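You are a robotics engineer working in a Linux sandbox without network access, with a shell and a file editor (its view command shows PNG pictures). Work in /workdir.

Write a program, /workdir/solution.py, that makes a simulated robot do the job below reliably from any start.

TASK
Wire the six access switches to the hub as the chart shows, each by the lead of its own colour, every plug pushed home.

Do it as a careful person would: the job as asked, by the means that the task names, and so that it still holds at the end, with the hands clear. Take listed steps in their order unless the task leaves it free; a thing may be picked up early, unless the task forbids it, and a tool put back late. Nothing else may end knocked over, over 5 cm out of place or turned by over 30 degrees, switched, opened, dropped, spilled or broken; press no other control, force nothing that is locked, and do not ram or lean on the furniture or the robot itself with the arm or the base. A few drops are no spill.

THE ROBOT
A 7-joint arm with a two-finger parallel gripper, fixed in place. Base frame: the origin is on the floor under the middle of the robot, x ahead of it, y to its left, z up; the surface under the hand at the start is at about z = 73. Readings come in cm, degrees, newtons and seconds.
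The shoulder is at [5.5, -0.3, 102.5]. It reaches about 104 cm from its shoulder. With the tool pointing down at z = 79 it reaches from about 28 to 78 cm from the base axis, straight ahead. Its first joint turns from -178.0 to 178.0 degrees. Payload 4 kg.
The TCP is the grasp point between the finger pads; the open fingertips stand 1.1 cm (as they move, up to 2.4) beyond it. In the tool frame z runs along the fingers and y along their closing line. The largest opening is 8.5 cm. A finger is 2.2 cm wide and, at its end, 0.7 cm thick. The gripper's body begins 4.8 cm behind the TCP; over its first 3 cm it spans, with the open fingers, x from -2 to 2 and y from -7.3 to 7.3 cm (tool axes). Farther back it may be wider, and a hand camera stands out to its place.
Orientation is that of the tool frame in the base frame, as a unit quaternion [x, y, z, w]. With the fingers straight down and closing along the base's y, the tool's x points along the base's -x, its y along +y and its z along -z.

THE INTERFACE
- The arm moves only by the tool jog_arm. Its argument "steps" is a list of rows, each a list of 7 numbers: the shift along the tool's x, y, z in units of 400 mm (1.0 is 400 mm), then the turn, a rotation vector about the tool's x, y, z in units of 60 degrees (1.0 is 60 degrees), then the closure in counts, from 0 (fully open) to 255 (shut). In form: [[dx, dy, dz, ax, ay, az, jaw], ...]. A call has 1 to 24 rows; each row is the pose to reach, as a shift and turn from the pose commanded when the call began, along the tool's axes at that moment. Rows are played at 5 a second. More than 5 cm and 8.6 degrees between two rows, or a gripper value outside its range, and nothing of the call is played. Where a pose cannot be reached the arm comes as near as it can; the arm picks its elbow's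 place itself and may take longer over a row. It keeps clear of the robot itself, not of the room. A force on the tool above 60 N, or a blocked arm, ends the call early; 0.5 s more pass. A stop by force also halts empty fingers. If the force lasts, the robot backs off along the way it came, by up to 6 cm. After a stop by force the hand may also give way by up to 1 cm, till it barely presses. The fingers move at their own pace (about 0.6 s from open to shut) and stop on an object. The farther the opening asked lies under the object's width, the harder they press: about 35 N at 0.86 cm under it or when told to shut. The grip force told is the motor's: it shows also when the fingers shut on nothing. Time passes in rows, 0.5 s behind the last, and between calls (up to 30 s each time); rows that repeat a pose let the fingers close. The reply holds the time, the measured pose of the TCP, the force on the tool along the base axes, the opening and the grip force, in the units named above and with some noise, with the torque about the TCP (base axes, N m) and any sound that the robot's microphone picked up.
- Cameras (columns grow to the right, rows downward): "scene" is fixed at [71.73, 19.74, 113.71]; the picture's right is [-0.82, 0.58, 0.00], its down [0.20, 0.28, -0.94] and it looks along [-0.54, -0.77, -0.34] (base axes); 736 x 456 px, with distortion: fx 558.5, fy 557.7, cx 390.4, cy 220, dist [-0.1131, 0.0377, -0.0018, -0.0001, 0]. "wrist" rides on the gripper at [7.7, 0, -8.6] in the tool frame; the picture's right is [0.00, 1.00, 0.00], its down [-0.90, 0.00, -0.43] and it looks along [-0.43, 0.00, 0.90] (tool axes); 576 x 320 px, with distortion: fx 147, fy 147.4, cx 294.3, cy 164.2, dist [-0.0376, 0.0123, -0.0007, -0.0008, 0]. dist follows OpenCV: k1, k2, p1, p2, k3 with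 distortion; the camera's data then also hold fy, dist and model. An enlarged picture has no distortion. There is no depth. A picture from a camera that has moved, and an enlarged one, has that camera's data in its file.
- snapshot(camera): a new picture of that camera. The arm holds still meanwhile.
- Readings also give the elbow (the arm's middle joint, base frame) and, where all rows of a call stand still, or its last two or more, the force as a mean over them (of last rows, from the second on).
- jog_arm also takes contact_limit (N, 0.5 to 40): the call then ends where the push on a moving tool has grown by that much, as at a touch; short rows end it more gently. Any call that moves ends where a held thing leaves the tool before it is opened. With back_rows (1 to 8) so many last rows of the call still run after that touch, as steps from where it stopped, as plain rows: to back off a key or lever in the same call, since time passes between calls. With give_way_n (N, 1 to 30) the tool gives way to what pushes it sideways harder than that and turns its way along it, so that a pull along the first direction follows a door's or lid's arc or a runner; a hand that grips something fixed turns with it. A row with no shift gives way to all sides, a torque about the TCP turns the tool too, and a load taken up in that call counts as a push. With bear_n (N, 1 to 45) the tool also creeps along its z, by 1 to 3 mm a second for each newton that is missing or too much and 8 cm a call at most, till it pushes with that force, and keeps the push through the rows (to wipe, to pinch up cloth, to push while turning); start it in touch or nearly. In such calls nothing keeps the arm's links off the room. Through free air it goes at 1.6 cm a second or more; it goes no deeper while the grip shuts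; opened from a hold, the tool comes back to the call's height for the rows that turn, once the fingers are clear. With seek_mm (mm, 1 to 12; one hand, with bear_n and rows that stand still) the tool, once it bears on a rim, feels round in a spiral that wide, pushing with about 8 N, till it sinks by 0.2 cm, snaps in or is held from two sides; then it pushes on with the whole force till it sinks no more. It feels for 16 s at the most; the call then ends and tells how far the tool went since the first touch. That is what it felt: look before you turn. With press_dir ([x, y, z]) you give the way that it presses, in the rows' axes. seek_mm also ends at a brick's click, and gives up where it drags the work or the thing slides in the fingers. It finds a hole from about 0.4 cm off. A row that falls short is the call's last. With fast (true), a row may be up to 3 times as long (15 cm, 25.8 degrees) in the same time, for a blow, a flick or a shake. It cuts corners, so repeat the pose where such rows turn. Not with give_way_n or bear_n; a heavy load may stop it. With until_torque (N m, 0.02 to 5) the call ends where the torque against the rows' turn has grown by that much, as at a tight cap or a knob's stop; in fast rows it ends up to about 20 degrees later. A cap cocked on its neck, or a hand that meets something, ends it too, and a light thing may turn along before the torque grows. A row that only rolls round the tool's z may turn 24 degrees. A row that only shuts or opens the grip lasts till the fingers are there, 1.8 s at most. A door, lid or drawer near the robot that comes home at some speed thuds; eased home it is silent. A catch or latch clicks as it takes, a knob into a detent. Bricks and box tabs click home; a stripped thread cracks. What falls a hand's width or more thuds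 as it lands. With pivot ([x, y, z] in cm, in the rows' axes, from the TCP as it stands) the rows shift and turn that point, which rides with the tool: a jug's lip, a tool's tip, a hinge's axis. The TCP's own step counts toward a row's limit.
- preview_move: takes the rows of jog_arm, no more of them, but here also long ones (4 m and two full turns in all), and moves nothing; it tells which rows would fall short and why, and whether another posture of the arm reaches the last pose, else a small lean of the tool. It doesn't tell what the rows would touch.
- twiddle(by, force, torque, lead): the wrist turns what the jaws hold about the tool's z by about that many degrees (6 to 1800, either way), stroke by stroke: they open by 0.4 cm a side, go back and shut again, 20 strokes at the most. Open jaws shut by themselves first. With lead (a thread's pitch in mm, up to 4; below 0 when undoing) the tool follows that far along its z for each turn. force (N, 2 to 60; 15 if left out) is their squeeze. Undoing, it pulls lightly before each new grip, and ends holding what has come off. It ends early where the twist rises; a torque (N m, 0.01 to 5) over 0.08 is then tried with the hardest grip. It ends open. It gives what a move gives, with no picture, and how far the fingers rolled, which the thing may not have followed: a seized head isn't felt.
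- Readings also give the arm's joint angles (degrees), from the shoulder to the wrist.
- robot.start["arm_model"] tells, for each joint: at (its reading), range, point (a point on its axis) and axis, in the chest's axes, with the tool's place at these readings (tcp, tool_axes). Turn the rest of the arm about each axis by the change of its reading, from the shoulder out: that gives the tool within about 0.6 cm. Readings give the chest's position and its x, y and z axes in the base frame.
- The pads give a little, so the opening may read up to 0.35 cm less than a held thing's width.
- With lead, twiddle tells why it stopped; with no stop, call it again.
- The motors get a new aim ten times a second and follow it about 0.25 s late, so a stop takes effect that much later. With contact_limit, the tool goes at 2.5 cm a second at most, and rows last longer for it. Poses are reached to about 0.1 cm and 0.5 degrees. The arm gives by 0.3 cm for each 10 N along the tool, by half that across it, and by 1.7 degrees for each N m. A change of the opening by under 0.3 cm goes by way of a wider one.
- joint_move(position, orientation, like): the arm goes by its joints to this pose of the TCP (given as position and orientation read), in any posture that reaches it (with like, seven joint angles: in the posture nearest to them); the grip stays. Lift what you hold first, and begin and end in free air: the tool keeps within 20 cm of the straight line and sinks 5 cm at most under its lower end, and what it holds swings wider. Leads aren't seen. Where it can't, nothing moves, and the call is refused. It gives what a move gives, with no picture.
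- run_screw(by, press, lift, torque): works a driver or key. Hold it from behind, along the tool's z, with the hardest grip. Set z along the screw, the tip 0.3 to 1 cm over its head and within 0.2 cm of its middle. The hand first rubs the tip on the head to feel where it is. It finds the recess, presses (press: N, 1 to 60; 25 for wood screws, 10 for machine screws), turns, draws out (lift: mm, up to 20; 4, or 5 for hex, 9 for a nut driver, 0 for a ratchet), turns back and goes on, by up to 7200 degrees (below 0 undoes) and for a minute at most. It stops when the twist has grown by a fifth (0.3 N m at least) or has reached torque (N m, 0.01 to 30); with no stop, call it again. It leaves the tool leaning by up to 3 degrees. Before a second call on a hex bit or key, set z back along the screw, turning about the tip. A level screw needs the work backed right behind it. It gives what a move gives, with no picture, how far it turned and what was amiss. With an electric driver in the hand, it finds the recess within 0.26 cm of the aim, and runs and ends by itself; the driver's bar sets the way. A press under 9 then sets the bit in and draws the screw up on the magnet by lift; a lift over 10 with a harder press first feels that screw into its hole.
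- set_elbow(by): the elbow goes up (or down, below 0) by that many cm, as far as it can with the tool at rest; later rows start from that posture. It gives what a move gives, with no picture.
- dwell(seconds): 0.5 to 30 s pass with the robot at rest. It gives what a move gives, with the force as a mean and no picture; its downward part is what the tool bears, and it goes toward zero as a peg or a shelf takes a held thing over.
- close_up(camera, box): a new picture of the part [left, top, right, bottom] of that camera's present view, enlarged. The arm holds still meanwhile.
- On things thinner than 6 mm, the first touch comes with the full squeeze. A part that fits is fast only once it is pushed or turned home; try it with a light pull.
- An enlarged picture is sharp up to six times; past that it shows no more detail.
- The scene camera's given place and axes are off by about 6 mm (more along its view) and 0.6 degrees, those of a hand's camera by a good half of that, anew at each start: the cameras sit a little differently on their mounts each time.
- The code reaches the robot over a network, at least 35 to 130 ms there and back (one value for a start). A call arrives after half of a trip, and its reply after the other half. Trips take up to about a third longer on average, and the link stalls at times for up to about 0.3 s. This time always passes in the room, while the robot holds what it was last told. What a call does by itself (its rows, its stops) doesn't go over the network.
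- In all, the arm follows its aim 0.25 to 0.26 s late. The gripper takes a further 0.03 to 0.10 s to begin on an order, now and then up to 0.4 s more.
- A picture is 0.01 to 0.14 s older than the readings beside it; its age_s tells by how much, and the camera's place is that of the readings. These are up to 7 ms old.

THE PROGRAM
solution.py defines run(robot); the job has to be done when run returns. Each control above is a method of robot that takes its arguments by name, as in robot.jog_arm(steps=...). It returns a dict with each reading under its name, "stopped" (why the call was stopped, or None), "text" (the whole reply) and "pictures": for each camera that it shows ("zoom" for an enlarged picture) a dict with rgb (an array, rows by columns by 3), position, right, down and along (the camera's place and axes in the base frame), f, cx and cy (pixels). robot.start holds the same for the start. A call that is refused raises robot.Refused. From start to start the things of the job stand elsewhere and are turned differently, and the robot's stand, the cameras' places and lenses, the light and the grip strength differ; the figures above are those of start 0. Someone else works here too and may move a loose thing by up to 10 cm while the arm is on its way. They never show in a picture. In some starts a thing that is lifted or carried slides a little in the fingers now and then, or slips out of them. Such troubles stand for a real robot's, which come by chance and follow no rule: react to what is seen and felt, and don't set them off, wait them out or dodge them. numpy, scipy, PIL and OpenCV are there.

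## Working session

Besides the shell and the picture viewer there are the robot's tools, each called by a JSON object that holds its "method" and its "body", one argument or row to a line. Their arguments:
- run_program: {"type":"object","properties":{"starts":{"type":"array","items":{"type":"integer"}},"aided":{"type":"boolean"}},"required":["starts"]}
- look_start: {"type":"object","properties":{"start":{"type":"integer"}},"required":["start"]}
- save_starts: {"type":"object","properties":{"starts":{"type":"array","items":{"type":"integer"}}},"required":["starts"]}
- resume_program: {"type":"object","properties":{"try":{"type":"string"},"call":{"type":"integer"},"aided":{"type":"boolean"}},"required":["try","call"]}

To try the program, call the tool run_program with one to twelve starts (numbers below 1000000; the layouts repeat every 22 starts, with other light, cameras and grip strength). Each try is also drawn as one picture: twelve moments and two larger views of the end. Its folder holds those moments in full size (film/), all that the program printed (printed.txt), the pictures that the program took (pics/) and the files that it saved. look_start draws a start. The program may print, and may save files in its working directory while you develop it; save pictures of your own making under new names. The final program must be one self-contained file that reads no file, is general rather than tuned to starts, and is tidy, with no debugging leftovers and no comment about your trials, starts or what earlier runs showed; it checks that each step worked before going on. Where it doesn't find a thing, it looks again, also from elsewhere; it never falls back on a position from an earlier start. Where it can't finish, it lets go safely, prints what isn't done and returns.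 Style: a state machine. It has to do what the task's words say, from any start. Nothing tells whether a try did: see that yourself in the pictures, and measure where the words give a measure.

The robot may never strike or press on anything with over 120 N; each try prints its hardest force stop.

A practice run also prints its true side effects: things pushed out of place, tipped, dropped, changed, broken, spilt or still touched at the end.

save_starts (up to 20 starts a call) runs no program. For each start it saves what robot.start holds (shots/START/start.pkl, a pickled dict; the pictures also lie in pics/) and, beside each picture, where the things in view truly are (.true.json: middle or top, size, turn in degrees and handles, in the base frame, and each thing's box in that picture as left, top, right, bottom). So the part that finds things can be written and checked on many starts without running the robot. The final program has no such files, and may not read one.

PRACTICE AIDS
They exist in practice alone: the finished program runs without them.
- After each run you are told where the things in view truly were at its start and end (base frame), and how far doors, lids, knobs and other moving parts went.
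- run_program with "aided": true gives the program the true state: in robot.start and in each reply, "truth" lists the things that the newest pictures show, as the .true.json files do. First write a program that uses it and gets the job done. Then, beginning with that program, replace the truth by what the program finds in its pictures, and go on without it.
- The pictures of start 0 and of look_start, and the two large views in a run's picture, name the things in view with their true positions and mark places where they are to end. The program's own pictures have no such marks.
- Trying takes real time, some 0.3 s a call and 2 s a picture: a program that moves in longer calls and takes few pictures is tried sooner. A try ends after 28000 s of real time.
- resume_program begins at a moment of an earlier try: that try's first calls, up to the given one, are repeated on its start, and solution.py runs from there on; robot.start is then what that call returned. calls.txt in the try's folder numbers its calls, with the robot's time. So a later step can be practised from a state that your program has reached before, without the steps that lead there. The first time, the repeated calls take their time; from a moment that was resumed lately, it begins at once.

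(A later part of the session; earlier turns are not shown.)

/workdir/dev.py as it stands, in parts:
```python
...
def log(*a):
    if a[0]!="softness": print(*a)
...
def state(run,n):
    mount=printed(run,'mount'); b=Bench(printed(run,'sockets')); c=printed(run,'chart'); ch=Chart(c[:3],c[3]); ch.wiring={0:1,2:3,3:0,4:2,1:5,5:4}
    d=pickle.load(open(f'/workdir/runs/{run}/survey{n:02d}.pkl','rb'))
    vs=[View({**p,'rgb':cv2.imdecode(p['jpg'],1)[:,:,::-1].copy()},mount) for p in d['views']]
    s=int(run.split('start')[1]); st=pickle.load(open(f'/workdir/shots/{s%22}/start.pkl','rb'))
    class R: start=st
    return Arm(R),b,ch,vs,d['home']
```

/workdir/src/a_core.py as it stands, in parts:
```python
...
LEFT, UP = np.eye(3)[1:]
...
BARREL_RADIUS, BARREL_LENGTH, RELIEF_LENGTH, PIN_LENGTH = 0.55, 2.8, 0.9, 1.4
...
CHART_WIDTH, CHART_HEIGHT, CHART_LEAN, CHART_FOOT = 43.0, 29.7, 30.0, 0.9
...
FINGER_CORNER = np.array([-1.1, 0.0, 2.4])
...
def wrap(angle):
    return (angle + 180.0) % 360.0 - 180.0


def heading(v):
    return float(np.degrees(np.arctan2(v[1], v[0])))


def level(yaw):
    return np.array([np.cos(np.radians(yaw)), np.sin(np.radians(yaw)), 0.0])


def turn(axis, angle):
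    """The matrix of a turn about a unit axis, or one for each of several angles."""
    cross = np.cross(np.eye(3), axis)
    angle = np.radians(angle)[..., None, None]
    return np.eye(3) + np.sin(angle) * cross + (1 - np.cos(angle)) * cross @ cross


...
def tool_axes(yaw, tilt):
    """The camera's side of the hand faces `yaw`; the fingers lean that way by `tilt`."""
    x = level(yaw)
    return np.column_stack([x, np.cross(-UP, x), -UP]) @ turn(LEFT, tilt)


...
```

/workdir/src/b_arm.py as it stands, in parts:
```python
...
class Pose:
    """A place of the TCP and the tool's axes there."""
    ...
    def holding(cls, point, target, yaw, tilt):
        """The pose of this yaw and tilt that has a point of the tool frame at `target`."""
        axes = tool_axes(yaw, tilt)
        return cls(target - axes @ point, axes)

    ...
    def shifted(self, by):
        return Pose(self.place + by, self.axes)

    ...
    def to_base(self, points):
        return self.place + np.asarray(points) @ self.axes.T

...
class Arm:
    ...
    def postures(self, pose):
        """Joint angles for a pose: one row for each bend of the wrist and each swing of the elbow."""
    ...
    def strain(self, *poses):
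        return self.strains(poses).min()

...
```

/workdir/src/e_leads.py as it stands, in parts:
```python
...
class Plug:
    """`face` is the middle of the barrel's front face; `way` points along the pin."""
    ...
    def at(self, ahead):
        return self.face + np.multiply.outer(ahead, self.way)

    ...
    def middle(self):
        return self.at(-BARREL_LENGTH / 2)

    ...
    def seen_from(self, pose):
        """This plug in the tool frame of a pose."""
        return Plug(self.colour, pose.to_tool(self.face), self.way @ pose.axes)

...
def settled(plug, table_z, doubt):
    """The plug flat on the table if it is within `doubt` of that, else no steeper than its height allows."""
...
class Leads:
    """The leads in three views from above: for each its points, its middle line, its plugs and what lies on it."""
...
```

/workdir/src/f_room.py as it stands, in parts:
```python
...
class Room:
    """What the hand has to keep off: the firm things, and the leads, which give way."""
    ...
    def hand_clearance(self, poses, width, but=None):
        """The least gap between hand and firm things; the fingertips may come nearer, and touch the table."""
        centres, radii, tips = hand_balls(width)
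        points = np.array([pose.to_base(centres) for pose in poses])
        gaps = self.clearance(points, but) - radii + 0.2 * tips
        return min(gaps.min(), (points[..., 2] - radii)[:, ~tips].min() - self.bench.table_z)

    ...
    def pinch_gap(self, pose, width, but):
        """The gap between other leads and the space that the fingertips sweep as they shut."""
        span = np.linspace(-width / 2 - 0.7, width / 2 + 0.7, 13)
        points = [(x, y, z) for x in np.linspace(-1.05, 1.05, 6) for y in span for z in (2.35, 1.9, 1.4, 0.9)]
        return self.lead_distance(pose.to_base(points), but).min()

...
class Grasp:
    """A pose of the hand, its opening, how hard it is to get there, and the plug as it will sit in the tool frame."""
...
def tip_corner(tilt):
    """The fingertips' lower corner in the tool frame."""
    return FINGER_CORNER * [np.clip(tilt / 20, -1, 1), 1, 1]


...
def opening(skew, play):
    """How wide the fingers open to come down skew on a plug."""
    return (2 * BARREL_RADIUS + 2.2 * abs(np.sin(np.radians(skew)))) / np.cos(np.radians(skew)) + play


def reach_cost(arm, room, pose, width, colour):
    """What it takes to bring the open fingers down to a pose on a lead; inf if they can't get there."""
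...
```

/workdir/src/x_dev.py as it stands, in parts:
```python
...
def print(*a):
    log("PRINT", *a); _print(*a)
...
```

```bash
cd /workdir && cat > w1.py <<'E'
def drum_pose(chart, side, table_z, angle, out, ahead):
    """The shut fingers beside a lower corner of the chart, leaning away from its card and turned by `angle`."""
    axes = turn(chart.across, 28) @ tool_axes(heading(side * chart.across) + side * angle, 0)
    corners = np.array([(x, y, 0) for x in (-1.1, 1.1) for y in (-0.9, 0.9)]) @ axes.T
    tips = chart.foot + side * (CHART_WIDTH / 2 + out) * chart.across + ahead * chart.forward
    return Pose(np.r_[tips[:2], table_z + 0.15 - corners[:, 2].min()] - axes @ tip_corner(0), axes)


def plan_freeing(arm, room, colour):
    chart, points = room.chart, room.cables[colour]
    across, ahead = (points - chart.foot) @ chart.across, (points - chart.foot) @ chart.forward
    side = np.sign(np.median(across[ahead < 0.3]))
    best = None
    for out, skew, tilt, flip in product(np.arange(1.0, 4.6, 0.5), (0, 15, 30, 45, 60), (10, 20, 30), (0, 180)):
        near = np.abs(side * across - CHART_WIDTH / 2 - out) < 0.5
        cost = out + skew / 40 + tilt / 30 + flip / 360
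        if near.sum() < 5:
            continue
        corner = np.r_[np.median(points[near, :2], 0), room.bench.table_z]
        width = 1.6 + skew / 30
        lean = tilt * (-1 if flip else 1)
        pose = Pose.holding(tip_corner(lean), corner, heading(side * chart.across) + side * skew + flip, lean)
        c = reach_cost(arm, room, pose, width, colour)
        if c < np.inf:
            drums = [drum_pose(chart, side, room.bench.table_z, a + flip, 1.5, -1.2) for a in range(skew, 211, 10)]
            print(out, skew, tilt, flip, round(cost, 2), round(c, 2), round(arm.strain(pose), 2), round(arm.strain(pose, *drums), 2), round(room.hand_clearance([pose], width), 2))
E
cat > t38.py <<'E'
from dev import *
import sys
exec(open('w1.py').read())
for spec in sys.argv[1:]:
    run,n=spec.split(':'); arm,b,ch,vs,home=state(run,int(n))
    L=Leads(vs,b,ch); room=Room(b,ch,set(),L.points)
    print(spec); plan_freeing(arm,room,2)
E
python3 t38.py 024_start18:1 023_start24:1
```

```text
024_start18:1
023_start24:1
```

```bash
cd /workdir && cat > t38.py <<'E'
from dev import *
import sys
exec(open('w1.py').read())
for spec in sys.argv[1:]:
    run,n=spec.split(':'); arm,b,ch,vs,home=state(run,int(n))
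    L=Leads(vs,b,ch); room=Room(b,ch,set(),L.points)
    print(spec); points=room.cables[2]; across=(points-ch.foot)@ch.across
    for out in (1,2,3,4):
      for roll in (0,8,16):
        for tilt in (0,10,20,30):
            row=[]
            for skew in (0,15,30,45,60,75):
                near=np.abs(across-21.5-out)<0.5
                corner=np.r_[np.median(points[near,:2],0),b.table_z]; width=1.4+skew/40
                yaw=heading(ch.across)+skew
                axes=turn(level(yaw),roll)@tool_axes(yaw,tilt); pose=Pose(corner-axes@tip_corner(tilt),axes)
                pose=pose.shifted((width/2+0.7)*np.sin(np.radians(roll))*UP)
                row.append('%.2f/%4.1f/%.1f'%(arm.strain(pose),room.hand_clearance([pose],width),room.pinch_gap(pose,width,2)))
            print(out,roll,tilt,*row)
E
python3 t38.py 024_start18:1 023_start24:1
```

```text
024_start18:1
1 0 0 1.58/-1.3/3.1 1.58/-2.3/2.8 1.58/-3.2/2.5 1.58/-3.1/2.4 1.58/-2.9/2.5 1.58/-2.4/3.0
1 0 10 0.79/-2.3/3.1 0.63/-3.0/2.9 0.52/-3.1/2.8 0.46/-2.9/2.7 0.45/-2.6/3.0 0.48/-2.2/3.4
1 0 20 0.47/-3.4/3.1 0.23/-3.5/3.0 0.07/-3.0/3.0 0.00/-2.9/3.0 0.00/-2.3/3.3 0.00/-2.2/3.7
1 0 30 0.25/-3.9/3.2 0.00/-3.4/3.0 0.00/-2.9/2.9 0.00/-2.4/2.9 0.00/-2.2/3.1 0.00/-2.2/3.5
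1 8 0 0.62/-1.1/3.1 0.73/-1.7/2.8 0.91/-2.1/2.5 1.18/-2.2/2.4 1.58/-2.2/2.5 1.58/-1.9/3.0
1 8 10 0.30/-1.7/3.1 0.26/-2.2/2.9 0.28/-2.2/2.7 0.36/-2.2/2.7 0.49/-1.9/2.9 0.68/-1.7/3.4
1 8 20 0.07/-2.5/3.1 0.00/-2.3/3.0 0.00/-2.2/2.9 0.00/-2.0/2.9 0.00/-1.7/3.2 0.14/-1.8/3.7
1 8 30 0.00/-2.9/3.1 0.00/-2.5/2.9 0.00/-2.0/2.8 0.00/-1.7/2.8 0.00/-1.9/3.0 0.00/-1.7/3.4
1 16 0 0.20/-0.7/3.0 0.37/-1.1/2.7 0.62/-1.5/2.5 1.02/-1.4/2.4 1.58/-1.5/2.5 1.58/-1.4/3.0
1 16 10 0.00/-1.2/3.0 0.00/-1.4/2.8 0.10/-1.5/2.6 0.29/-1.5/2.6 0.56/-1.4/2.9 0.99/-1.4/3.4
1 16 20 0.00/-1.5/3.0 0.00/-1.6/2.9 0.00/-1.4/2.7 0.00/-1.2/2.9 0.04/-1.3/3.2 0.32/-1.4/3.7
1 16 30 0.00/-2.0/3.0 0.00/-1.6/2.8 0.00/-1.2/2.6 0.00/-1.4/2.7 0.00/-1.4/3.0 0.00/-1.3/3.4
2 0 0 1.58/-0.3/3.1 1.58/-1.3/2.8 1.58/-2.4/2.4 1.58/-2.8/2.4 1.58/-2.6/2.6 1.58/-2.1/2.9
2 0 10 0.87/-1.4/3.1 0.70/-2.4/2.8 0.58/-2.8/2.7 0.52/-2.7/2.8 0.51/-2.5/3.0 0.54/-1.8/3.4
2 0 20 0.52/-2.4/3.1 0.27/-2.9/2.9 0.11/-2.8/2.9 0.02/-2.5/3.1 0.00/-2.2/3.3 0.05/-1.7/3.6
2 0 30 0.28/-3.7/3.1 0.00/-3.4/2.9 0.00/-2.7/2.8 0.00/-2.3/2.9 0.00/-1.7/3.1 0.00/-1.4/3.4
2 8 0 0.69/-0.2/3.0 0.82/-0.8/2.7 1.02/-1.7/2.4 1.47/-1.8/2.4 1.58/-1.8/2.6 1.58/-1.5/2.9
2 8 10 0.35/-1.2/3.0 0.32/-1.6/2.8 0.34/-1.9/2.6 0.42/-1.7/2.7 0.56/-1.8/3.0 0.77/-1.2/3.3
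2 8 20 0.11/-1.8/3.0 0.00/-2.1/2.9 0.00/-1.9/2.8 0.00/-1.7/3.0 0.03/-1.5/3.2 0.20/-1.1/3.6
2 8 30 0.00/-2.9/3.0 0.00/-2.3/2.8 0.00/-2.0/2.7 0.00/-1.5/2.8 0.00/-1.1/3.0 0.00/-1.1/3.3
2 16 0 0.26/ 0.3/3.0 0.44/-0.2/2.7 0.71/-0.6/2.4 1.18/-0.9/2.4 1.58/-1.0/2.6 1.58/-1.0/2.9
2 16 10 0.00/-0.4/3.0 0.04/-0.8/2.7 0.16/-1.0/2.6 0.35/-1.1/2.7 0.65/-1.0/2.9 1.15/-0.7/3.3
2 16 20 0.00/-1.2/3.0 0.00/-1.0/2.8 0.00/-1.1/2.8 0.00/-0.9/2.9 0.09/-0.8/3.1 0.39/-0.5/3.5
2 16 30 0.00/-1.7/3.0 0.00/-1.5/2.7 0.00/-1.1/2.6 0.00/-0.7/2.7 0.00/-0.5/2.9 0.00/-0.7/3.3
3 0 0 1.58/ 0.7/2.9 1.58/-0.3/2.5 1.58/-1.4/2.4 1.58/-2.2/2.3 1.58/-2.1/2.4 1.58/-1.9/2.8
3 0 10 0.95/-0.5/2.9 0.76/-1.4/2.7 0.64/-2.2/2.6 0.58/-2.2/2.6 0.56/-2.0/2.8 0.60/-1.7/3.2
3 0 20 0.56/-1.5/3.0 0.31/-2.5/2.9 0.14/-2.5/2.9 0.05/-2.1/2.9 0.04/-1.7/3.1 0.09/-1.3/3.5
3 0 30 0.30/-3.0/3.0 0.00/-3.3/2.9 0.00/-2.4/2.8 0.00/-2.0/2.7 0.00/-1.5/2.9 0.00/-0.9/3.2
3 8 0 0.76/ 0.8/2.9 0.91/ 0.1/2.5 1.15/-0.7/2.4 1.58/-1.2/2.3 1.58/-1.3/2.4 1.58/-1.2/2.8
3 8 10 0.39/-0.2/2.9 0.36/-0.7/2.7 0.39/-1.3/2.6 0.47/-1.2/2.6 0.62/-1.2/2.7 0.86/-1.1/3.1
3 8 20 0.14/-1.4/2.9 0.01/-1.6/2.8 0.00/-1.4/2.8 0.00/-1.2/2.7 0.08/-1.0/3.0 0.25/-0.7/3.4
3 8 30 0.00/-2.1/2.9 0.00/-2.0/2.8 0.00/-1.5/2.6 0.00/-1.2/2.6 0.00/-0.7/2.8 0.00/-0.1/3.2
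3 16 0 0.31/ 1.0/2.8 0.50/ 0.8/2.5 0.79/ 0.3/2.3 1.45/ 0.0/2.3 1.58/-0.2/2.4 1.58/-0.3/2.8
3 16 10 0.03/ 0.5/2.8 0.08/ 0.0/2.6 0.21/-0.1/2.5 0.41/-0.2/2.5 0.73/-0.2/2.7 1.37/-0.2/3.1
3 16 20 0.00/-0.4/2.8 0.00/-0.5/2.7 0.00/-0.3/2.6 0.00/-0.3/2.6 0.14/-0.1/2.9 0.46/ 0.1/3.4
3 16 30 0.00/-1.5/2.8 0.00/-1.0/2.6 0.00/-0.7/2.5 0.00/-0.4/2.5 0.00/ 0.1/2.7 0.00/ 0.4/3.1
4 0 0 1.58/ 0.7/3.0 1.58/ 0.5/2.6 1.58/-0.6/2.4 1.58/-1.8/2.2 1.58/-1.8/2.4 1.58/-1.6/2.7
4 0 10 1.03/ 0.3/3.0 0.82/-0.6/2.8 0.69/-1.6/2.6 0.63/-1.9/2.6 0.62/-1.7/2.8 0.66/-1.3/3.2
4 0 20 0.60/-0.8/3.0 0.34/-1.7/2.9 0.18/-2.3/2.8 0.09/-1.8/2.8 0.07/-1.5/3.1 0.13/-1.3/3.5
4 0 30 0.33/-2.2/3.0 0.01/-2.5/2.8 0.00/-2.2/2.7 0.00/-1.6/2.6 0.00/-1.3/2.8 0.00/-0.6/3.2
4 8 0 0.84/ 0.9/2.9 1.00/ 0.9/2.6 1.32/ 0.0/2.3 1.58/-0.7/2.2 1.58/-0.7/2.4 1.58/-0.7/2.7
4 8 10 0.44/ 0.5/2.9 0.41/-0.1/2.7 0.44/-0.8/2.5 0.53/-0.7/2.5 0.69/-0.6/2.7 0.95/-0.5/3.1
4 8 20 0.18/-0.6/2.9 0.05/-0.8/2.8 0.00/-1.1/2.6 0.02/-0.7/2.7 0.12/-0.5/3.0 0.30/-0.4/3.4
4 8 30 0.00/-2.1/2.9 0.00/-1.8/2.8 0.00/-1.2/2.5 0.00/-0.8/2.5 0.00/-0.5/2.7 0.00/ 0.1/3.2
4 16 0 0.36/ 1.0/2.8 0.56/ 1.1/2.5 0.88/ 1.0/2.3 1.58/ 0.7/2.2 1.58/ 0.5/2.4 1.58/ 0.4/2.7
4 16 10 0.06/ 1.0/2.8 0.12/ 0.7/2.6 0.25/ 0.5/2.4 0.47/ 0.5/2.4 0.80/ 0.5/2.6 1.58/ 0.5/3.1
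4 16 20 0.00/ 0.2/2.8 0.00/-0.0/2.7 0.00/ 0.2/2.5 0.00/ 0.3/2.6 0.19/ 0.4/2.9 0.52/ 0.6/3.4
4 16 30 0.00/-1.2/2.8 0.00/-0.7/2.6 0.00/-0.3/2.4 0.00/ 0.0/2.5 0.00/ 0.5/2.7 0.02/ 0.9/3.2
023_start24:1
1 0 0 1.58/-1.3/5.9 1.58/-2.1/5.8 1.58/-2.5/5.4 1.58/-2.4/5.2 1.58/-1.9/5.3 1.58/-1.9/5.6
1 0 10 1.58/-2.2/5.9 1.58/-2.6/5.8 1.58/-2.4/5.6 1.58/-2.1/5.5 1.58/-1.7/5.6 1.58/-1.9/5.8
1 0 20 1.58/-2.6/5.8 1.33/-2.5/5.9 0.84/-2.3/5.7 0.66/-1.8/5.7 0.59/-1.6/5.8 0.64/-1.8/5.9
1 0 30 1.58/-3.4/5.9 0.64/-2.4/5.8 0.29/-1.9/5.6 0.10/-1.7/5.5 0.04/-1.7/5.6 0.09/-1.5/5.8
1 8 0 1.58/-0.8/5.8 1.58/-1.4/5.7 1.58/-1.5/5.3 1.58/-1.6/5.2 1.58/-1.4/5.3 1.58/-1.5/5.6
1 8 10 1.58/-1.5/5.8 1.29/-1.6/5.7 1.33/-1.6/5.4 1.58/-1.4/5.4 1.58/-1.3/5.5 1.58/-1.5/5.9
1 8 20 0.87/-1.7/5.7 0.61/-1.5/5.7 0.50/-1.3/5.5 0.49/-1.4/5.6 0.60/-1.2/5.7 0.85/-1.4/6.1
1 8 30 0.61/-1.9/5.7 0.26/-1.5/5.7 0.06/-1.4/5.5 0.00/-1.2/5.4 0.04/-1.3/5.5 0.21/-1.4/5.9
1 16 0 1.00/-0.6/5.7 1.58/-0.8/5.5 1.58/-1.0/5.2 1.58/-1.1/5.1 1.58/-1.1/5.2 1.58/-1.2/5.5
1 16 10 0.58/-0.7/5.6 0.63/-0.7/5.5 0.80/-1.0/5.3 1.19/-0.9/5.3 1.58/-1.1/5.4 1.58/-1.2/5.8
1 16 20 0.34/-0.8/5.5 0.24/-0.6/5.6 0.25/-0.9/5.4 0.38/-0.9/5.4 0.64/-0.9/5.7 1.20/-1.2/6.1
1 16 30 0.19/-1.0/5.6 0.00/-1.1/5.5 0.00/-0.9/5.3 0.00/-0.7/5.3 0.07/-0.9/5.5 0.36/-1.2/5.9
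2 0 0 1.58/-0.3/5.9 1.58/-1.5/5.7 1.58/-2.2/5.3 1.58/-2.2/5.2 1.58/-1.9/5.3 1.58/-1.4/5.6
2 0 10 1.58/-1.4/5.8 1.58/-2.1/5.7 1.58/-2.2/5.5 1.58/-1.9/5.4 1.58/-1.6/5.6 1.58/-1.3/5.9
2 0 20 1.58/-2.4/5.8 1.58/-2.5/5.8 0.93/-2.0/5.6 0.73/-1.9/5.6 0.67/-1.3/5.8 0.72/-1.2/6.2
2 0 30 1.58/-3.1/5.8 0.69/-2.4/5.8 0.33/-2.0/5.5 0.14/-1.4/5.5 0.08/-1.3/5.6 0.14/-1.3/6.0
2 8 0 1.58/ 0.1/5.7 1.58/-0.8/5.6 1.58/-1.2/5.3 1.58/-1.4/5.1 1.58/-1.2/5.2 1.58/-0.9/5.6
2 8 10 1.58/-0.7/5.7 1.58/-1.2/5.6 1.58/-1.3/5.4 1.58/-1.3/5.3 1.58/-0.9/5.5 1.58/-0.8/5.9
2 8 20 0.95/-1.6/5.7 0.68/-1.4/5.7 0.56/-1.2/5.5 0.56/-1.0/5.5 0.68/-0.8/5.7 0.96/-0.8/6.2
2 8 30 0.66/-2.0/5.7 0.30/-1.5/5.6 0.10/-1.1/5.4 0.04/-0.8/5.3 0.09/-0.9/5.5 0.27/-0.9/5.9
2 16 0 1.15/ 0.4/5.6 1.58/-0.0/5.4 1.58/-0.3/5.1 1.58/-0.4/5.0 1.58/-0.5/5.1 1.58/-0.5/5.6
2 16 10 0.65/ 0.0/5.5 0.71/-0.3/5.5 0.90/-0.4/5.2 1.58/-0.4/5.2 1.58/-0.4/5.4 1.58/-0.4/5.8
2 16 20 0.39/-0.4/5.5 0.29/-0.5/5.5 0.31/-0.3/5.3 0.45/-0.2/5.4 0.73/-0.3/5.6 1.58/-0.3/6.1
2 16 30 0.23/-1.0/5.5 0.01/-0.6/5.5 0.00/-0.3/5.3 0.00/-0.4/5.2 0.12/-0.3/5.4 0.44/-0.3/5.9
3 0 0 1.58/ 0.5/5.9 1.58/-0.5/5.7 1.58/-1.5/5.3 1.58/-2.0/5.2 1.58/-1.8/5.3 1.58/-1.3/5.8
3 0 10 1.58/-0.4/5.9 1.58/-1.6/5.7 1.58/-2.0/5.5 1.58/-1.8/5.5 1.58/-1.6/5.7 1.58/-0.9/6.1
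3 0 20 1.58/-1.6/5.9 1.58/-2.1/5.8 1.04/-2.0/5.6 0.82/-1.7/5.7 0.75/-1.4/5.9 0.82/-0.8/6.4
3 0 30 1.58/-2.8/5.9 0.76/-2.5/5.8 0.39/-1.8/5.5 0.20/-1.5/5.5 0.13/-0.7/5.7 0.20/-0.6/6.2
3 8 0 1.58/ 0.9/5.8 1.58/ 0.2/5.5 1.58/-0.7/5.2 1.58/-0.8/5.1 1.58/-0.9/5.3 1.58/-0.7/5.8
3 8 10 1.58/-0.1/5.8 1.58/-0.8/5.6 1.58/-0.9/5.4 1.58/-0.8/5.3 1.58/-0.8/5.6 1.58/-0.4/6.1
3 8 20 1.07/-0.9/5.8 0.76/-1.2/5.6 0.63/-1.0/5.5 0.64/-0.8/5.5 0.78/-0.6/5.8 1.12/-0.1/6.4
3 8 30 0.73/-2.1/5.8 0.35/-1.4/5.6 0.15/-1.1/5.4 0.09/-0.7/5.4 0.15/-0.1/5.6 0.34/-0.1/6.1
3 16 0 1.43/ 1.0/5.6 1.58/ 0.9/5.4 1.58/ 0.5/5.1 1.58/ 0.2/5.0 1.58/ 0.1/5.3 1.58/ 0.0/5.8
3 16 10 0.74/ 0.7/5.6 0.80/ 0.4/5.4 1.03/ 0.2/5.2 1.58/ 0.1/5.2 1.58/ 0.2/5.5 1.58/ 0.3/6.1
3 16 20 0.45/-0.0/5.6 0.35/ 0.0/5.5 0.38/ 0.1/5.3 0.52/ 0.2/5.4 0.84/ 0.3/5.8 1.58/ 0.4/6.4
3 16 30 0.28/-0.8/5.6 0.05/-0.5/5.5 0.00/-0.2/5.2 0.01/ 0.3/5.3 0.18/ 0.4/5.6 0.52/ 0.5/6.1
4 0 0 1.58/ 0.7/6.1 1.58/ 0.5/5.8 1.58/-0.6/5.5 1.58/-1.7/5.4 1.58/-1.5/5.7 1.58/-1.2/6.2
4 0 10 1.58/ 0.5/6.1 1.58/-0.6/5.9 1.58/-1.4/5.7 1.58/-1.6/5.7 1.58/-1.2/6.0 1.58/-1.1/6.5
4 0 20 1.58/-0.6/6.1 1.58/-1.7/6.0 1.22/-1.8/5.8 0.93/-1.4/6.0 0.86/-1.1/6.3 0.95/-0.8/6.8
4 0 30 1.58/-2.2/6.1 0.85/-2.5/5.9 0.45/-1.8/5.7 0.26/-1.3/5.8 0.20/-0.9/6.1 0.27/-0.1/6.6
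4 8 0 1.58/ 0.9/6.0 1.58/ 0.9/5.7 1.58/ 0.1/5.4 1.58/-0.3/5.4 1.58/-0.4/5.7 1.58/-0.4/6.2
4 8 10 1.58/ 0.7/6.0 1.58/ 0.1/5.7 1.58/-0.6/5.5 1.58/-0.4/5.6 1.58/-0.3/6.0 1.58/-0.2/6.6
4 8 20 1.25/-0.4/6.0 0.86/-0.8/5.8 0.73/-0.7/5.7 0.74/-0.4/5.9 0.90/-0.2/6.3 1.43/ 0.0/6.8
4 8 30 0.82/-1.5/6.0 0.41/-1.4/5.7 0.21/-0.9/5.6 0.15/-0.5/5.7 0.22/-0.0/6.0 0.42/ 0.6/6.6
4 16 0 1.58/ 1.0/5.9 1.58/ 1.1/5.5 1.58/ 1.1/5.3 1.58/ 0.9/5.3 1.58/ 0.8/5.6 1.58/ 0.6/6.2
4 16 10 0.85/ 1.0/5.8 0.93/ 1.0/5.6 1.24/ 0.8/5.4 1.58/ 0.8/5.5 1.58/ 0.7/5.9 1.58/ 0.7/6.6
4 16 20 0.53/ 0.5/5.8 0.43/ 0.4/5.6 0.45/ 0.6/5.6 0.62/ 0.7/5.8 0.99/ 0.8/6.2 1.58/ 1.0/6.8
4 16 30 0.34/-0.8/5.8 0.11/-0.3/5.6 0.02/ 0.1/5.5 0.07/ 0.4/5.6 0.26/ 0.9/6.0 0.62/ 1.2/6.6
```

```bash
cd /workdir && cat > t39.py <<'E'
from dev import *
import sys
for spec in sys.argv[1:]:
    run,n=spec.split(':'); arm,b,ch,vs,home=state(run,int(n))
    L=Leads(vs,b,ch); room=Room(b,ch,set(),L.points)
    plug=settled(max(L.plugs[2],key=lambda p:p.middle@ch.across),b.table_z,0.6)
    print(spec,wrap(heading(plug.way)-heading(ch.across)),plug.pitch,plug.middle[2]-b.table_z)
    for roll in (0,8,16):
        for tilt in (0,10,20,30):
            row=[]
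            for skew in (0,15,30,45,55):
                yaw=heading(plug.way)+skew; width=opening(skew,0.8)
                axes=turn(level(yaw),roll)@tool_axes(yaw+180,-tilt)
                c=plug.at(-1.4-tilt/45); corner=np.r_[c[:2],b.table_z]
                pose=Pose(corner-axes@tip_corner(-tilt),axes)
                pose=pose.shifted((width/2+0.7)*np.sin(np.radians(roll))*UP)
                q=arm.postures(pose)[:13]
                j7=(q[:,6]-90)%360-270
                row.append('e%2d %4d %4d %4d c%4.1f |'%(q[0,3],j7[2],j7[6],j7[10],room.hand_clearance([pose],width)))
            print('%2d %2d'%(roll,tilt),*row)
    tip=ch.foot+23*ch.across-1.2*ch.forward; tip[2]=b.table_z+1.0
    for phi in range(40,420,40):
        axes=turn(ch.across,28)@tool_axes(heading(ch.across)+phi+180,0); pose=Pose(tip-axes@tip_corner(0),axes)
        q=arm.postures(pose)[:13]; print(phi,q[[2,6,10]].round().tolist())
E
python3 t39.py 024_start18:1 023_start24:1
```

```text
024_start18:1 -1.9874100299792303 0.0 0.5499999999999972
 0  0 e 0 -237 -237 -237 c 0.7 | e 0 -222 -222 -222 c 0.7 | e 0 -207 -207 -207 c 0.4 | e 0 -192 -192 -192 c-0.9 | e 0 -182 -182 -182 c-1.6 |
 0 10 e12 -237 -242 -246 c 0.4 | e23 -217 -227 -235 c 0.2 | e29 -199 -211 -222 c-0.8 | e32 -181 -194 -206 c-1.8 | e33 -169 -182 -195 c-2.0 |
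 0 20 e32 -237 -251 -262 c-0.5 | e43 -217 -237 -252 c-1.1 | e50 -194 -220 -239 c-1.9 | e54 -171 -199 -223 c-2.2 | e55 -156 -184 -210 c-2.2 |
 0 30 e43 -245 -265   83 c-2.3 | e57 -223 -255   89 c-2.8 | e65 -192 -240 -260 c-2.6 | e70 -157 -215 -246 c-2.3 | e72 -136 -188 -232 c-2.5 |
 8  0 e23 -225 -234 -243 c 0.9 | e15 -213 -218 -224 c 1.0 | e 0 -204 -204 -204 c 1.0 | e 0 -189 -189 -189 c 0.0 | e 0 -179 -179 -179 c-0.5 |
 8 10 e40 -225 -242 -257 c 0.9 | e41 -206 -223 -240 c 0.6 | e40 -189 -205 -222 c-0.1 | e37 -173 -187 -203 c-0.7 | e33 -164 -176 -190 c-1.1 |
 8 20 e50 -230 -255   86 c-0.0 | e56 -206 -236 -258 c-0.6 | e58 -182 -213 -240 c-1.1 | e57 -161 -188 -218 c-1.1 | e55 -149 -172 -202 c-1.5 |
 8 30 e57 -241   85   71 c-1.8 | e67 -211 -260   80 c-1.8 | e72 -173 -236 -266 c-1.5 | e73 -143 -192 -244 c-1.5 | e72 -129 -162 -224 c-1.6 |
16  0 e43 -211 -227 -247 c 1.1 | e35 -198 -211 -226 c 1.2 | e22 -189 -197 -206 c 1.3 | e 0 -185 -185 -185 c 1.1 | e 0 -176 -176 -176 c 0.4 |
16 10 e55 -212 -238 -264 c 1.1 | e53 -193 -216 -242 c 1.2 | e48 -178 -196 -219 c 0.9 | e40 -166 -179 -197 c 0.5 | e32 -160 -170 -184 c-0.1 |
16 20 e63 -218 -258   76 c 0.4 | e65 -190 -230 -264 c 0.2 | e64 -168 -199 -239 c 0.2 | e60 -152 -174 -211 c 0.0 | e55 -144 -162 -192 c-0.5 |
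16 30 e69 -232   73   58 c-1.0 | e75 -188 -268   69 c-1.0 | e77 -153 -219   88 c-0.6 | e75 -133 -160 -239 c-0.7 | e72 -125 -143 -210 c-0.7 |
40 [[-25.0, 67.0, 44.0, 70.0, -80.0, 55.0, -143.0], [-45.0, 60.0, -0.0, 70.0, -34.0, 33.0, -163.0], [-65.0, 67.0, -44.0, 70.0, 37.0, 34.0, 150.0]]
80 [[-25.0, 67.0, 44.0, 70.0, -80.0, 55.0, -103.0], [-45.0, 60.0, -0.0, 70.0, -34.0, 33.0, -123.0], [-65.0, 67.0, -44.0, 70.0, 37.0, 34.0, -170.0]]
120 [[-25.0, 67.0, 44.0, 70.0, -80.0, 55.0, -63.0], [-45.0, 60.0, -0.0, 70.0, -34.0, 33.0, -83.0], [-65.0, 67.0, -44.0, 70.0, 37.0, 34.0, -130.0]]
160 [[-25.0, 67.0, 44.0, 70.0, -80.0, 55.0, -23.0], [-45.0, 60.0, -0.0, 70.0, -34.0, 33.0, -43.0], [-65.0, 67.0, -44.0, 70.0, 37.0, 34.0, -90.0]]
200 [[-25.0, 67.0, 44.0, 70.0, -80.0, 55.0, 17.0], [-45.0, 60.0, -0.0, 70.0, -34.0, 33.0, -3.0], [-65.0, 67.0, -44.0, 70.0, 37.0, 34.0, -50.0]]
240 [[-25.0, 67.0, 44.0, 70.0, -80.0, 55.0, 57.0], [-45.0, 60.0, -0.0, 70.0, -34.0, 33.0, 37.0], [-65.0, 67.0, -44.0, 70.0, 37.0, 34.0, -10.0]]
280 [[-25.0, 67.0, 44.0, 70.0, -80.0, 55.0, 97.0], [-45.0, 60.0, -0.0, 70.0, -34.0, 33.0, 77.0], [-65.0, 67.0, -44.0, 70.0, 37.0, 34.0, 30.0]]
320 [[-25.0, 67.0, 44.0, 70.0, -80.0, 55.0, 137.0], [-45.0, 60.0, -0.0, 70.0, -34.0, 33.0, 117.0], [-65.0, 67.0, -44.0, 70.0, 37.0, 34.0, 70.0]]
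360 [[-25.0, 67.0, 44.0, 70.0, -80.0, 55.0, 177.0], [-45.0, 60.0, -0.0, 70.0, -34.0, 33.0, 157.0], [-65.0, 67.0, -44.0, 70.0, 37.0, 34.0, 110.0]]
400 [[-25.0, 67.0, 44.0, 70.0, -80.0, 55.0, -143.0], [-45.0, 60.0, -0.0, 70.0, -34.0, 33.0, -163.0], [-65.0, 67.0, -44.0, 70.0, 37.0, 34.0, 150.0]]
023_start24:1 12.336253229873847 0.0 0.5499999999999972
 0  0 e 0 -224 -224 -224 c 0.7 | e 0 -209 -209 -209 c 0.7 | e 0 -194 -194 -194 c 0.7 | e 0 -179 -179 -179 c 0.7 | e 0 -169 -169 -169 c 0.7 |
 0 10 e 0 -227 -227 -227 c 0.7 | e 0 -211 -211 -211 c 0.7 | e 0 -195 -195 -195 c 0.7 | e 0 -179 -179 -179 c 0.7 | e 0 -168 -168 -168 c 0.7 |
 0 20 e 0 -231 -231 -231 c 0.8 | e 0 -214 -214 -214 c 0.8 | e 0 -197 -197 -197 c 0.8 | e 0 -179 -179 -179 c 0.8 | e 0 -167 -167 -167 c 0.8 |
 0 30 e 0 -237 -237 -237 c 0.8 | e24 -213 -225 -233 c 0.7 | e35 -186 -205 -221 c 0.4 | e38 -159 -179 -200 c 0.7 | e37 -144 -161 -182 c 0.8 |
 8  0 e 0 -222 -222 -222 c 0.9 | e 0 -206 -206 -206 c 1.0 | e 0 -191 -191 -191 c 1.0 | e 0 -176 -176 -176 c 1.1 | e 0 -166 -166 -166 c 1.2 |
 8 10 e 0 -225 -225 -225 c 0.9 | e 0 -209 -209 -209 c 1.0 | e 0 -192 -192 -192 c 1.0 | e 0 -176 -176 -176 c 1.1 | e 0 -166 -166 -166 c 1.2 |
 8 20 e 0 -230 -230 -230 c 1.0 | e 0 -212 -212 -212 c 1.1 | e 0 -194 -194 -194 c 1.1 | e 0 -176 -176 -176 c 1.2 | e 0 -164 -164 -164 c 1.3 |
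 8 30 e26 -231 -244 -253 c 1.1 | e38 -203 -225 -241 c 1.1 | e41 -174 -197 -219 c 1.2 | e38 -153 -169 -191 c 1.2 | e32 -143 -155 -172 c 1.3 |
16  0 e 0 -219 -219 -219 c 1.1 | e 0 -203 -203 -203 c 1.2 | e 0 -188 -188 -188 c 1.3 | e 0 -174 -174 -174 c 1.5 | e 0 -164 -164 -164 c 1.7 |
16 10 e 0 -223 -223 -223 c 1.1 | e 0 -205 -205 -205 c 1.2 | e 0 -189 -189 -189 c 1.3 | e 0 -173 -173 -173 c 1.5 | e 0 -163 -163 -163 c 1.6 |
16 20 e25 -218 -230 -241 c 1.2 | e23 -198 -208 -219 c 1.3 | e 9 -186 -189 -193 c 1.4 | e 0 -173 -173 -173 c 1.6 | e 0 -162 -162 -162 c 1.8 |
16 30 e43 -220 -248 -265 c 1.2 | e47 -188 -218 -245 c 1.3 | e45 -163 -185 -215 c 1.4 | e36 -149 -162 -182 c 1.6 | e24 -145 -152 -164 c 1.7 |
40 [[-74.0, 74.0, 42.0, 47.0, -70.0, 56.0, -163.0], [-88.0, 69.0, -0.0, 47.0, -24.0, 43.0, -180.0], [-101.0, 74.0, -42.0, 47.0, 31.0, 44.0, 154.0]]
80 [[-74.0, 74.0, 42.0, 47.0, -70.0, 56.0, -123.0], [-88.0, 69.0, -0.0, 47.0, -24.0, 43.0, -140.0], [-101.0, 74.0, -42.0, 47.0, 31.0, 44.0, -166.0]]
120 [[-74.0, 74.0, 42.0, 47.0, -70.0, 56.0, -83.0], [-88.0, 69.0, -0.0, 47.0, -24.0, 43.0, -100.0], [-101.0, 74.0, -42.0, 47.0, 31.0, 44.0, -126.0]]
160 [[-74.0, 74.0, 42.0, 47.0, -70.0, 56.0, -43.0], [-88.0, 69.0, -0.0, 47.0, -24.0, 43.0, -60.0], [-101.0, 74.0, -42.0, 47.0, 31.0, 44.0, -86.0]]
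200 [[-74.0, 74.0, 42.0, 47.0, -70.0, 56.0, -3.0], [-88.0, 69.0, -0.0, 47.0, -24.0, 43.0, -20.0], [-101.0, 74.0, -42.0, 47.0, 31.0, 44.0, -46.0]]
240 [[-74.0, 74.0, 42.0, 47.0, -70.0, 56.0, 37.0], [-88.0, 69.0, -0.0, 47.0, -24.0, 43.0, 20.0], [-101.0, 74.0, -42.0, 47.0, 31.0, 44.0, -6.0]]
280 [[-74.0, 74.0, 42.0, 47.0, -70.0, 56.0, 77.0], [-88.0, 69.0, -0.0, 47.0, -24.0, 43.0, 60.0], [-101.0, 74.0, -42.0, 47.0, 31.0, 44.0, 34.0]]
320 [[-74.0, 74.0, 42.0, 47.0, -70.0, 56.0, 117.0], [-88.0, 69.0, -0.0, 47.0, -24.0, 43.0, 100.0], [-101.0, 74.0, -42.0, 47.0, 31.0, 44.0, 74.0]]
360 [[-74.0, 74.0, 42.0, 47.0, -70.0, 56.0, 157.0], [-88.0, 69.0, -0.0, 47.0, -24.0, 43.0, 140.0], [-101.0, 74.0, -42.0, 47.0, 31.0, 44.0, 114.0]]
400 [[-74.0, 74.0, 42.0, 47.0, -70.0, 56.0, -163.0], [-88.0, 69.0, -0.0, 47.0, -24.0, 43.0, -180.0], [-101.0, 74.0, -42.0, 47.0, 31.0, 44.0, 154.0]]
```

```bash
cd /workdir && cat > w1.py <<'E'
def winding_path(room, grasp, side, angle):
    """Poses that turn the hand about its fingers by `angle`, with these at the chart's corner, leaning off the card."""
    chart, start, held = room.chart, grasp.pose, grasp.held
    lean = Rotation.align_vectors([turn(chart.across, 26) @ -UP], [start.axes[:, 2]])[0].as_rotvec()
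    corner = chart.foot + side * (CHART_WIDTH / 2 + 1.5) * chart.across - 1.2 * chart.forward
    ends = np.array([*product((-1.1, 1.1), (-1.25, 1.25), (2.4,)), held.at(PIN_LENGTH), held.face, held.tail])
    poses = []
    for turned in range(0, angle + 1, 10):
        axes = Rotation.from_rotvec(min(turned / 40, 1) * lean).as_matrix() @ start.axes @ turn(UP, -side * turned)
        tips = start.to_base(tip_corner(0))
        tips += np.clip(turned / 100 - 0.2, 0, 1) * (corner - tips)
        place = tips - axes @ tip_corner(0)
        place[2] = room.bench.table_z + 0.3 - ((ends @ axes[2]) - [0, 0, 0, 0, 0.1, 0.4, 0.2]).min()
        poses.append(Pose(place, axes))
    return poses


def plan_freeing(arm, room, plug):
    chart, best = room.chart, None
    side = np.sign((plug.middle - chart.foot) @ chart.across)
    for skew, tilt, roll, flip in product((0, 15, 30, 38, 45, 52), (0, 8, 15, 22, 28), (0, 8, 14, 19), (1, -1)):
        cost = skew / 30 + tilt / 20 + roll / 15
        yaw, width, behind = heading(plug.way) + side * skew, opening(skew, 0.9), 2.3 - tilt / 25
        axes = turn(level(yaw), side * roll) @ tool_axes(yaw + 90 - 90 * flip, flip * tilt)
        lying = Plug(plug.colour, plug.at(-1.2) + 1.2 * level(yaw), level(yaw))
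        corner = np.r_[lying.at(-behind)[:2], room.bench.table_z + 1.25 * np.sin(np.radians(roll))]
        shut = Pose(corner - axes @ (FINGER_CORNER * [flip, 1, 1]), axes)
        pose = shut.shifted((width / 2 - BARREL_RADIUS) * np.sin(np.radians(roll)) * UP)
        if arm.strain(pose) >= 1: continue
        firm = room.hand_clearance([pose], width)
        c = reach_cost(arm, room, pose, width, plug.colour)
        if c < np.inf:
            grasp = Grasp(pose, width, cost + c, lying.seen_from(shut))
            path = winding_path(room, grasp, side, 400 - skew)
            n = max([k for k in range(1, len(path) + 1) if arm.strain(pose, *path[:k]) < 1], default=0)
            reach = skew + 10 * (n - 1)
            if reach > 250: log(skew, tilt, roll, flip, round(cost, 2), round(c, 2), "firm", round(firm, 2), "reach", reach, round(min(room.hand_clearance([p], 1.1) for p in path[:4]), 2))
            if reach >= 330 and (best is None or grasp.cost < best[0].cost):
                best = grasp, path[:n], roll
    return best
E
cat > t38.py <<'E'
from dev import *
import sys
exec(open('w1.py').read())
for spec in sys.argv[1:]:
    run,n=spec.split(':'); arm,b,ch,vs,home=state(run,int(n))
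    L=Leads(vs,b,ch); room=Room(b,ch,set(home),L.points)
    plug=settled(max(L.plugs[2],key=lambda p:p.middle@ch.across),b.table_z,0.6)
    print(spec,sorted(home)); plan_freeing(arm,room,plug)
E
python3 t38.py 024_start18:1 023_start24:1; grep -n "survey \|chosen\|chart match" runs/023_start128/log.txt | head -60 | cut -c1-120 | tail -32;  grep -n "survey \|chosen\|chart match" runs/023_start24/log.txt | cut -c1-120 | tail -22
```

```text
024_start18:1 []
0 8 8 1 0.93 1.05 firm 1.0 reach 350 1.23
0 8 8 -1 0.93 1.05 firm 1.0 reach 380 1.23
0 8 14 -1 1.33 0.26 firm 1.15 reach 380 1.34
0 15 8 1 1.28 0.45 firm 0.95 reach 350 0.92
0 15 8 -1 1.28 0.45 firm 0.95 reach 370 0.92
0 15 14 -1 1.68 0.06 firm 1.16 reach 380 1.2
0 22 19 -1 2.37 0.0 firm 0.8 reach 380 0.85
15 0 14 1 1.43 1.59 firm 1.15 reach 255 1.27
15 0 14 -1 1.43 1.59 firm 1.15 reach 255 1.27
15 0 19 1 1.77 0.77 firm 1.29 reach 255 1.34
15 0 19 -1 1.77 0.77 firm 1.29 reach 255 1.34
15 8 8 1 1.43 1.02 firm 1.04 reach 255 0.79
15 8 8 -1 1.43 1.02 firm 1.04 reach 255 0.79
15 8 14 1 1.83 0.36 firm 1.22 reach 255 1.28
15 8 14 -1 1.83 0.36 firm 1.22 reach 255 1.28
15 8 19 1 2.17 0.11 firm 1.36 reach 255 1.41
15 8 19 -1 2.17 0.11 firm 1.36 reach 255 1.41
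15 15 14 1 2.18 0.04 firm 0.95 reach 255 0.8
15 15 14 -1 2.18 0.04 firm 0.95 reach 255 0.8
15 15 19 1 2.52 0.0 firm 1.4 reach 255 1.36
15 15 19 -1 2.52 0.0 firm 1.4 reach 255 1.36
15 22 19 1 2.87 0.04 firm 0.76 reach 255 0.89
15 22 19 -1 2.87 0.04 firm 0.76 reach 255 0.89
30 8 8 1 1.93 1.56 firm 0.43 reach 350 0.3
30 8 8 -1 1.93 1.56 firm 0.43 reach 350 0.3
30 15 19 1 3.02 0.02 firm 1.33 reach 360 1.41
30 15 19 -1 3.02 0.02 firm 1.33 reach 360 1.41
30 22 19 1 3.37 0.0 firm 0.91 reach 360 1.25
30 22 19 -1 3.37 0.0 firm 0.91 reach 360 1.25
30 28 19 1 3.67 0.25 firm 0.55 reach 370 0.93
30 28 19 -1 3.67 0.25 firm 0.55 reach 370 0.93
38 8 14 1 2.6 0.94 firm 0.86 reach 258 1.15
38 8 14 -1 2.6 0.94 firm 0.86 reach 258 1.15
38 8 19 1 2.93 0.69 firm 1.55 reach 358 1.41
38 8 19 -1 2.93 0.69 firm 1.55 reach 358 1.41
38 15 14 1 2.95 0.45 firm 0.48 reach 358 0.86
38 15 14 -1 2.95 0.45 firm 0.48 reach 358 0.86
38 15 19 1 3.28 0.07 firm 1.22 reach 368 1.4
38 15 19 -1 3.28 0.07 firm 1.22 reach 368 1.4
38 22 19 1 3.63 0.0 firm 0.9 reach 368 1.33
38 22 19 -1 3.63 0.0 firm 0.9 reach 368 1.33
38 28 19 1 3.93 0.18 firm 0.62 reach 378 1.27
38 28 19 -1 3.93 0.18 firm 0.62 reach 378 1.27
45 8 14 1 2.83 1.49 firm 0.65 reach 355 1.18
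45 8 14 -1 2.83 1.49 firm 0.65 reach 355 1.18
45 8 19 1 3.17 1.16 firm 1.27 reach 365 1.41
45 8 19 -1 3.17 1.16 firm 1.27 reach 365 1.41
45 15 14 1 3.18 0.67 firm 0.36 reach 365 1.09
45 15 14 -1 3.18 0.67 firm 0.36 reach 365 1.09
45 15 19 1 3.52 0.18 firm 1.02 reach 375 1.39
45 15 19 -1 3.52 0.18 firm 1.02 reach 375 1.39
45 22 19 1 3.87 0.03 firm 0.77 reach 375 1.33
45 22 19 -1 3.87 0.03 firm 0.77 reach 375 1.33
45 28 19 1 4.17 0.23 firm 0.57 reach 385 1.38
45 28 19 -1 4.17 0.23 firm 0.57 reach 385 1.38
52 15 19 1 3.75 0.53 firm 0.65 reach 382 1.42
52 15 19 -1 3.75 0.53 firm 0.65 reach 382 1.42
52 22 19 1 4.1 0.34 firm 0.47 reach 392 1.34
52 22 19 -1 4.1 0.34 firm 0.47 reach 392 1.34
52 28 19 1 4.4 0.49 firm 0.31 reach 392 1.38
52 28 19 -1 4.4 0.49 firm 0.31 reach 392 1.38
023_start24:1 []
117:chart match 822 913 833
118:survey 5
126:chosen PICK red [ 2.1 13.9  2.4] to 1 cost 0.07 tilt 50
143:chart match 909 913 924
144:survey 6
151:chosen PICK purple [20.2 21.   2.4] to 11 cost 0.07 tilt 50
167:chart match 911 913 919
168:survey 7
176:chosen PICK purple [-3.7 17.6  2.8] to None cost 0.0 tilt 0
186:chart match 908 913 920
187:survey 8
194:chosen PICK purple [ 0.9 13.3  2.4] to 4 cost 0.07 tilt 50
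210:chart match 906 913 912
211:survey 9
217:chosen PICK blue [28.4 24.6  2.4] to 10 cost 0.07 tilt 50
233:chart match 910 913 921
234:survey 10
240:chosen PICK blue [-13.6  18.1   2.4] to 2 cost 0.07 tilt 50
257:chart match 907 913 916
258:survey 11
263:chosen PICK green [-19.1   6.8   2.4] to 9 cost 1.5 tilt 50
279:chart match 905 913 913
280:survey 12
285:chosen PICK green [18.1  9.1  2.2] to 0 cost 1.07 tilt 57
302:chart match 908 913 918
303:survey 13
308:chosen PICK yellow [25.3 29.6  2.7] to None cost 1.88 tilt 13
318:chart match 31 913 1062
323:chart match 916 925 922
324:survey 14
329:chosen PICK yellow [27.5 14.3  2.8] to None cost 0.91 tilt 0
339:chart match 62 925 1058
278:chosen PICK green [11.1 14.3  2.4] to 0 cost 0.23 tilt 50
294:chart match 720 769 774
295:survey 13
300:chosen PICK orange [15.  12.1  2.4] to 7 cost 0.07 tilt 50
316:chart match 736 769 823
317:survey 14
322:chosen PICK orange [-11.   11.    2.4] to 5 cost 0.71 tilt 50
338:chart match 757 769 790
339:survey 15
344:chosen PINCH yellow [ 3.2 26.8  2.6] to None cost 4.56 tilt 25
351:chart match 92 769 598
356:chart match 803 830 832
357:survey 16
363:chosen PINCH yellow [-9.3 18.8  2.6] to None cost 0.99 tilt 25
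370:chart match 128 830 653
375:chart match 806 819 823
376:survey 17
381:chosen PINCH yellow [-4.7 15.3  5.3] to None cost 3.28 tilt 25
388:chart match 266 819 613
389:survey 18
393:chosen PICK yellow [-22.2   6.7   2.5] to 8 cost 1.89 tilt 44
412:chart match 233 819 699
```

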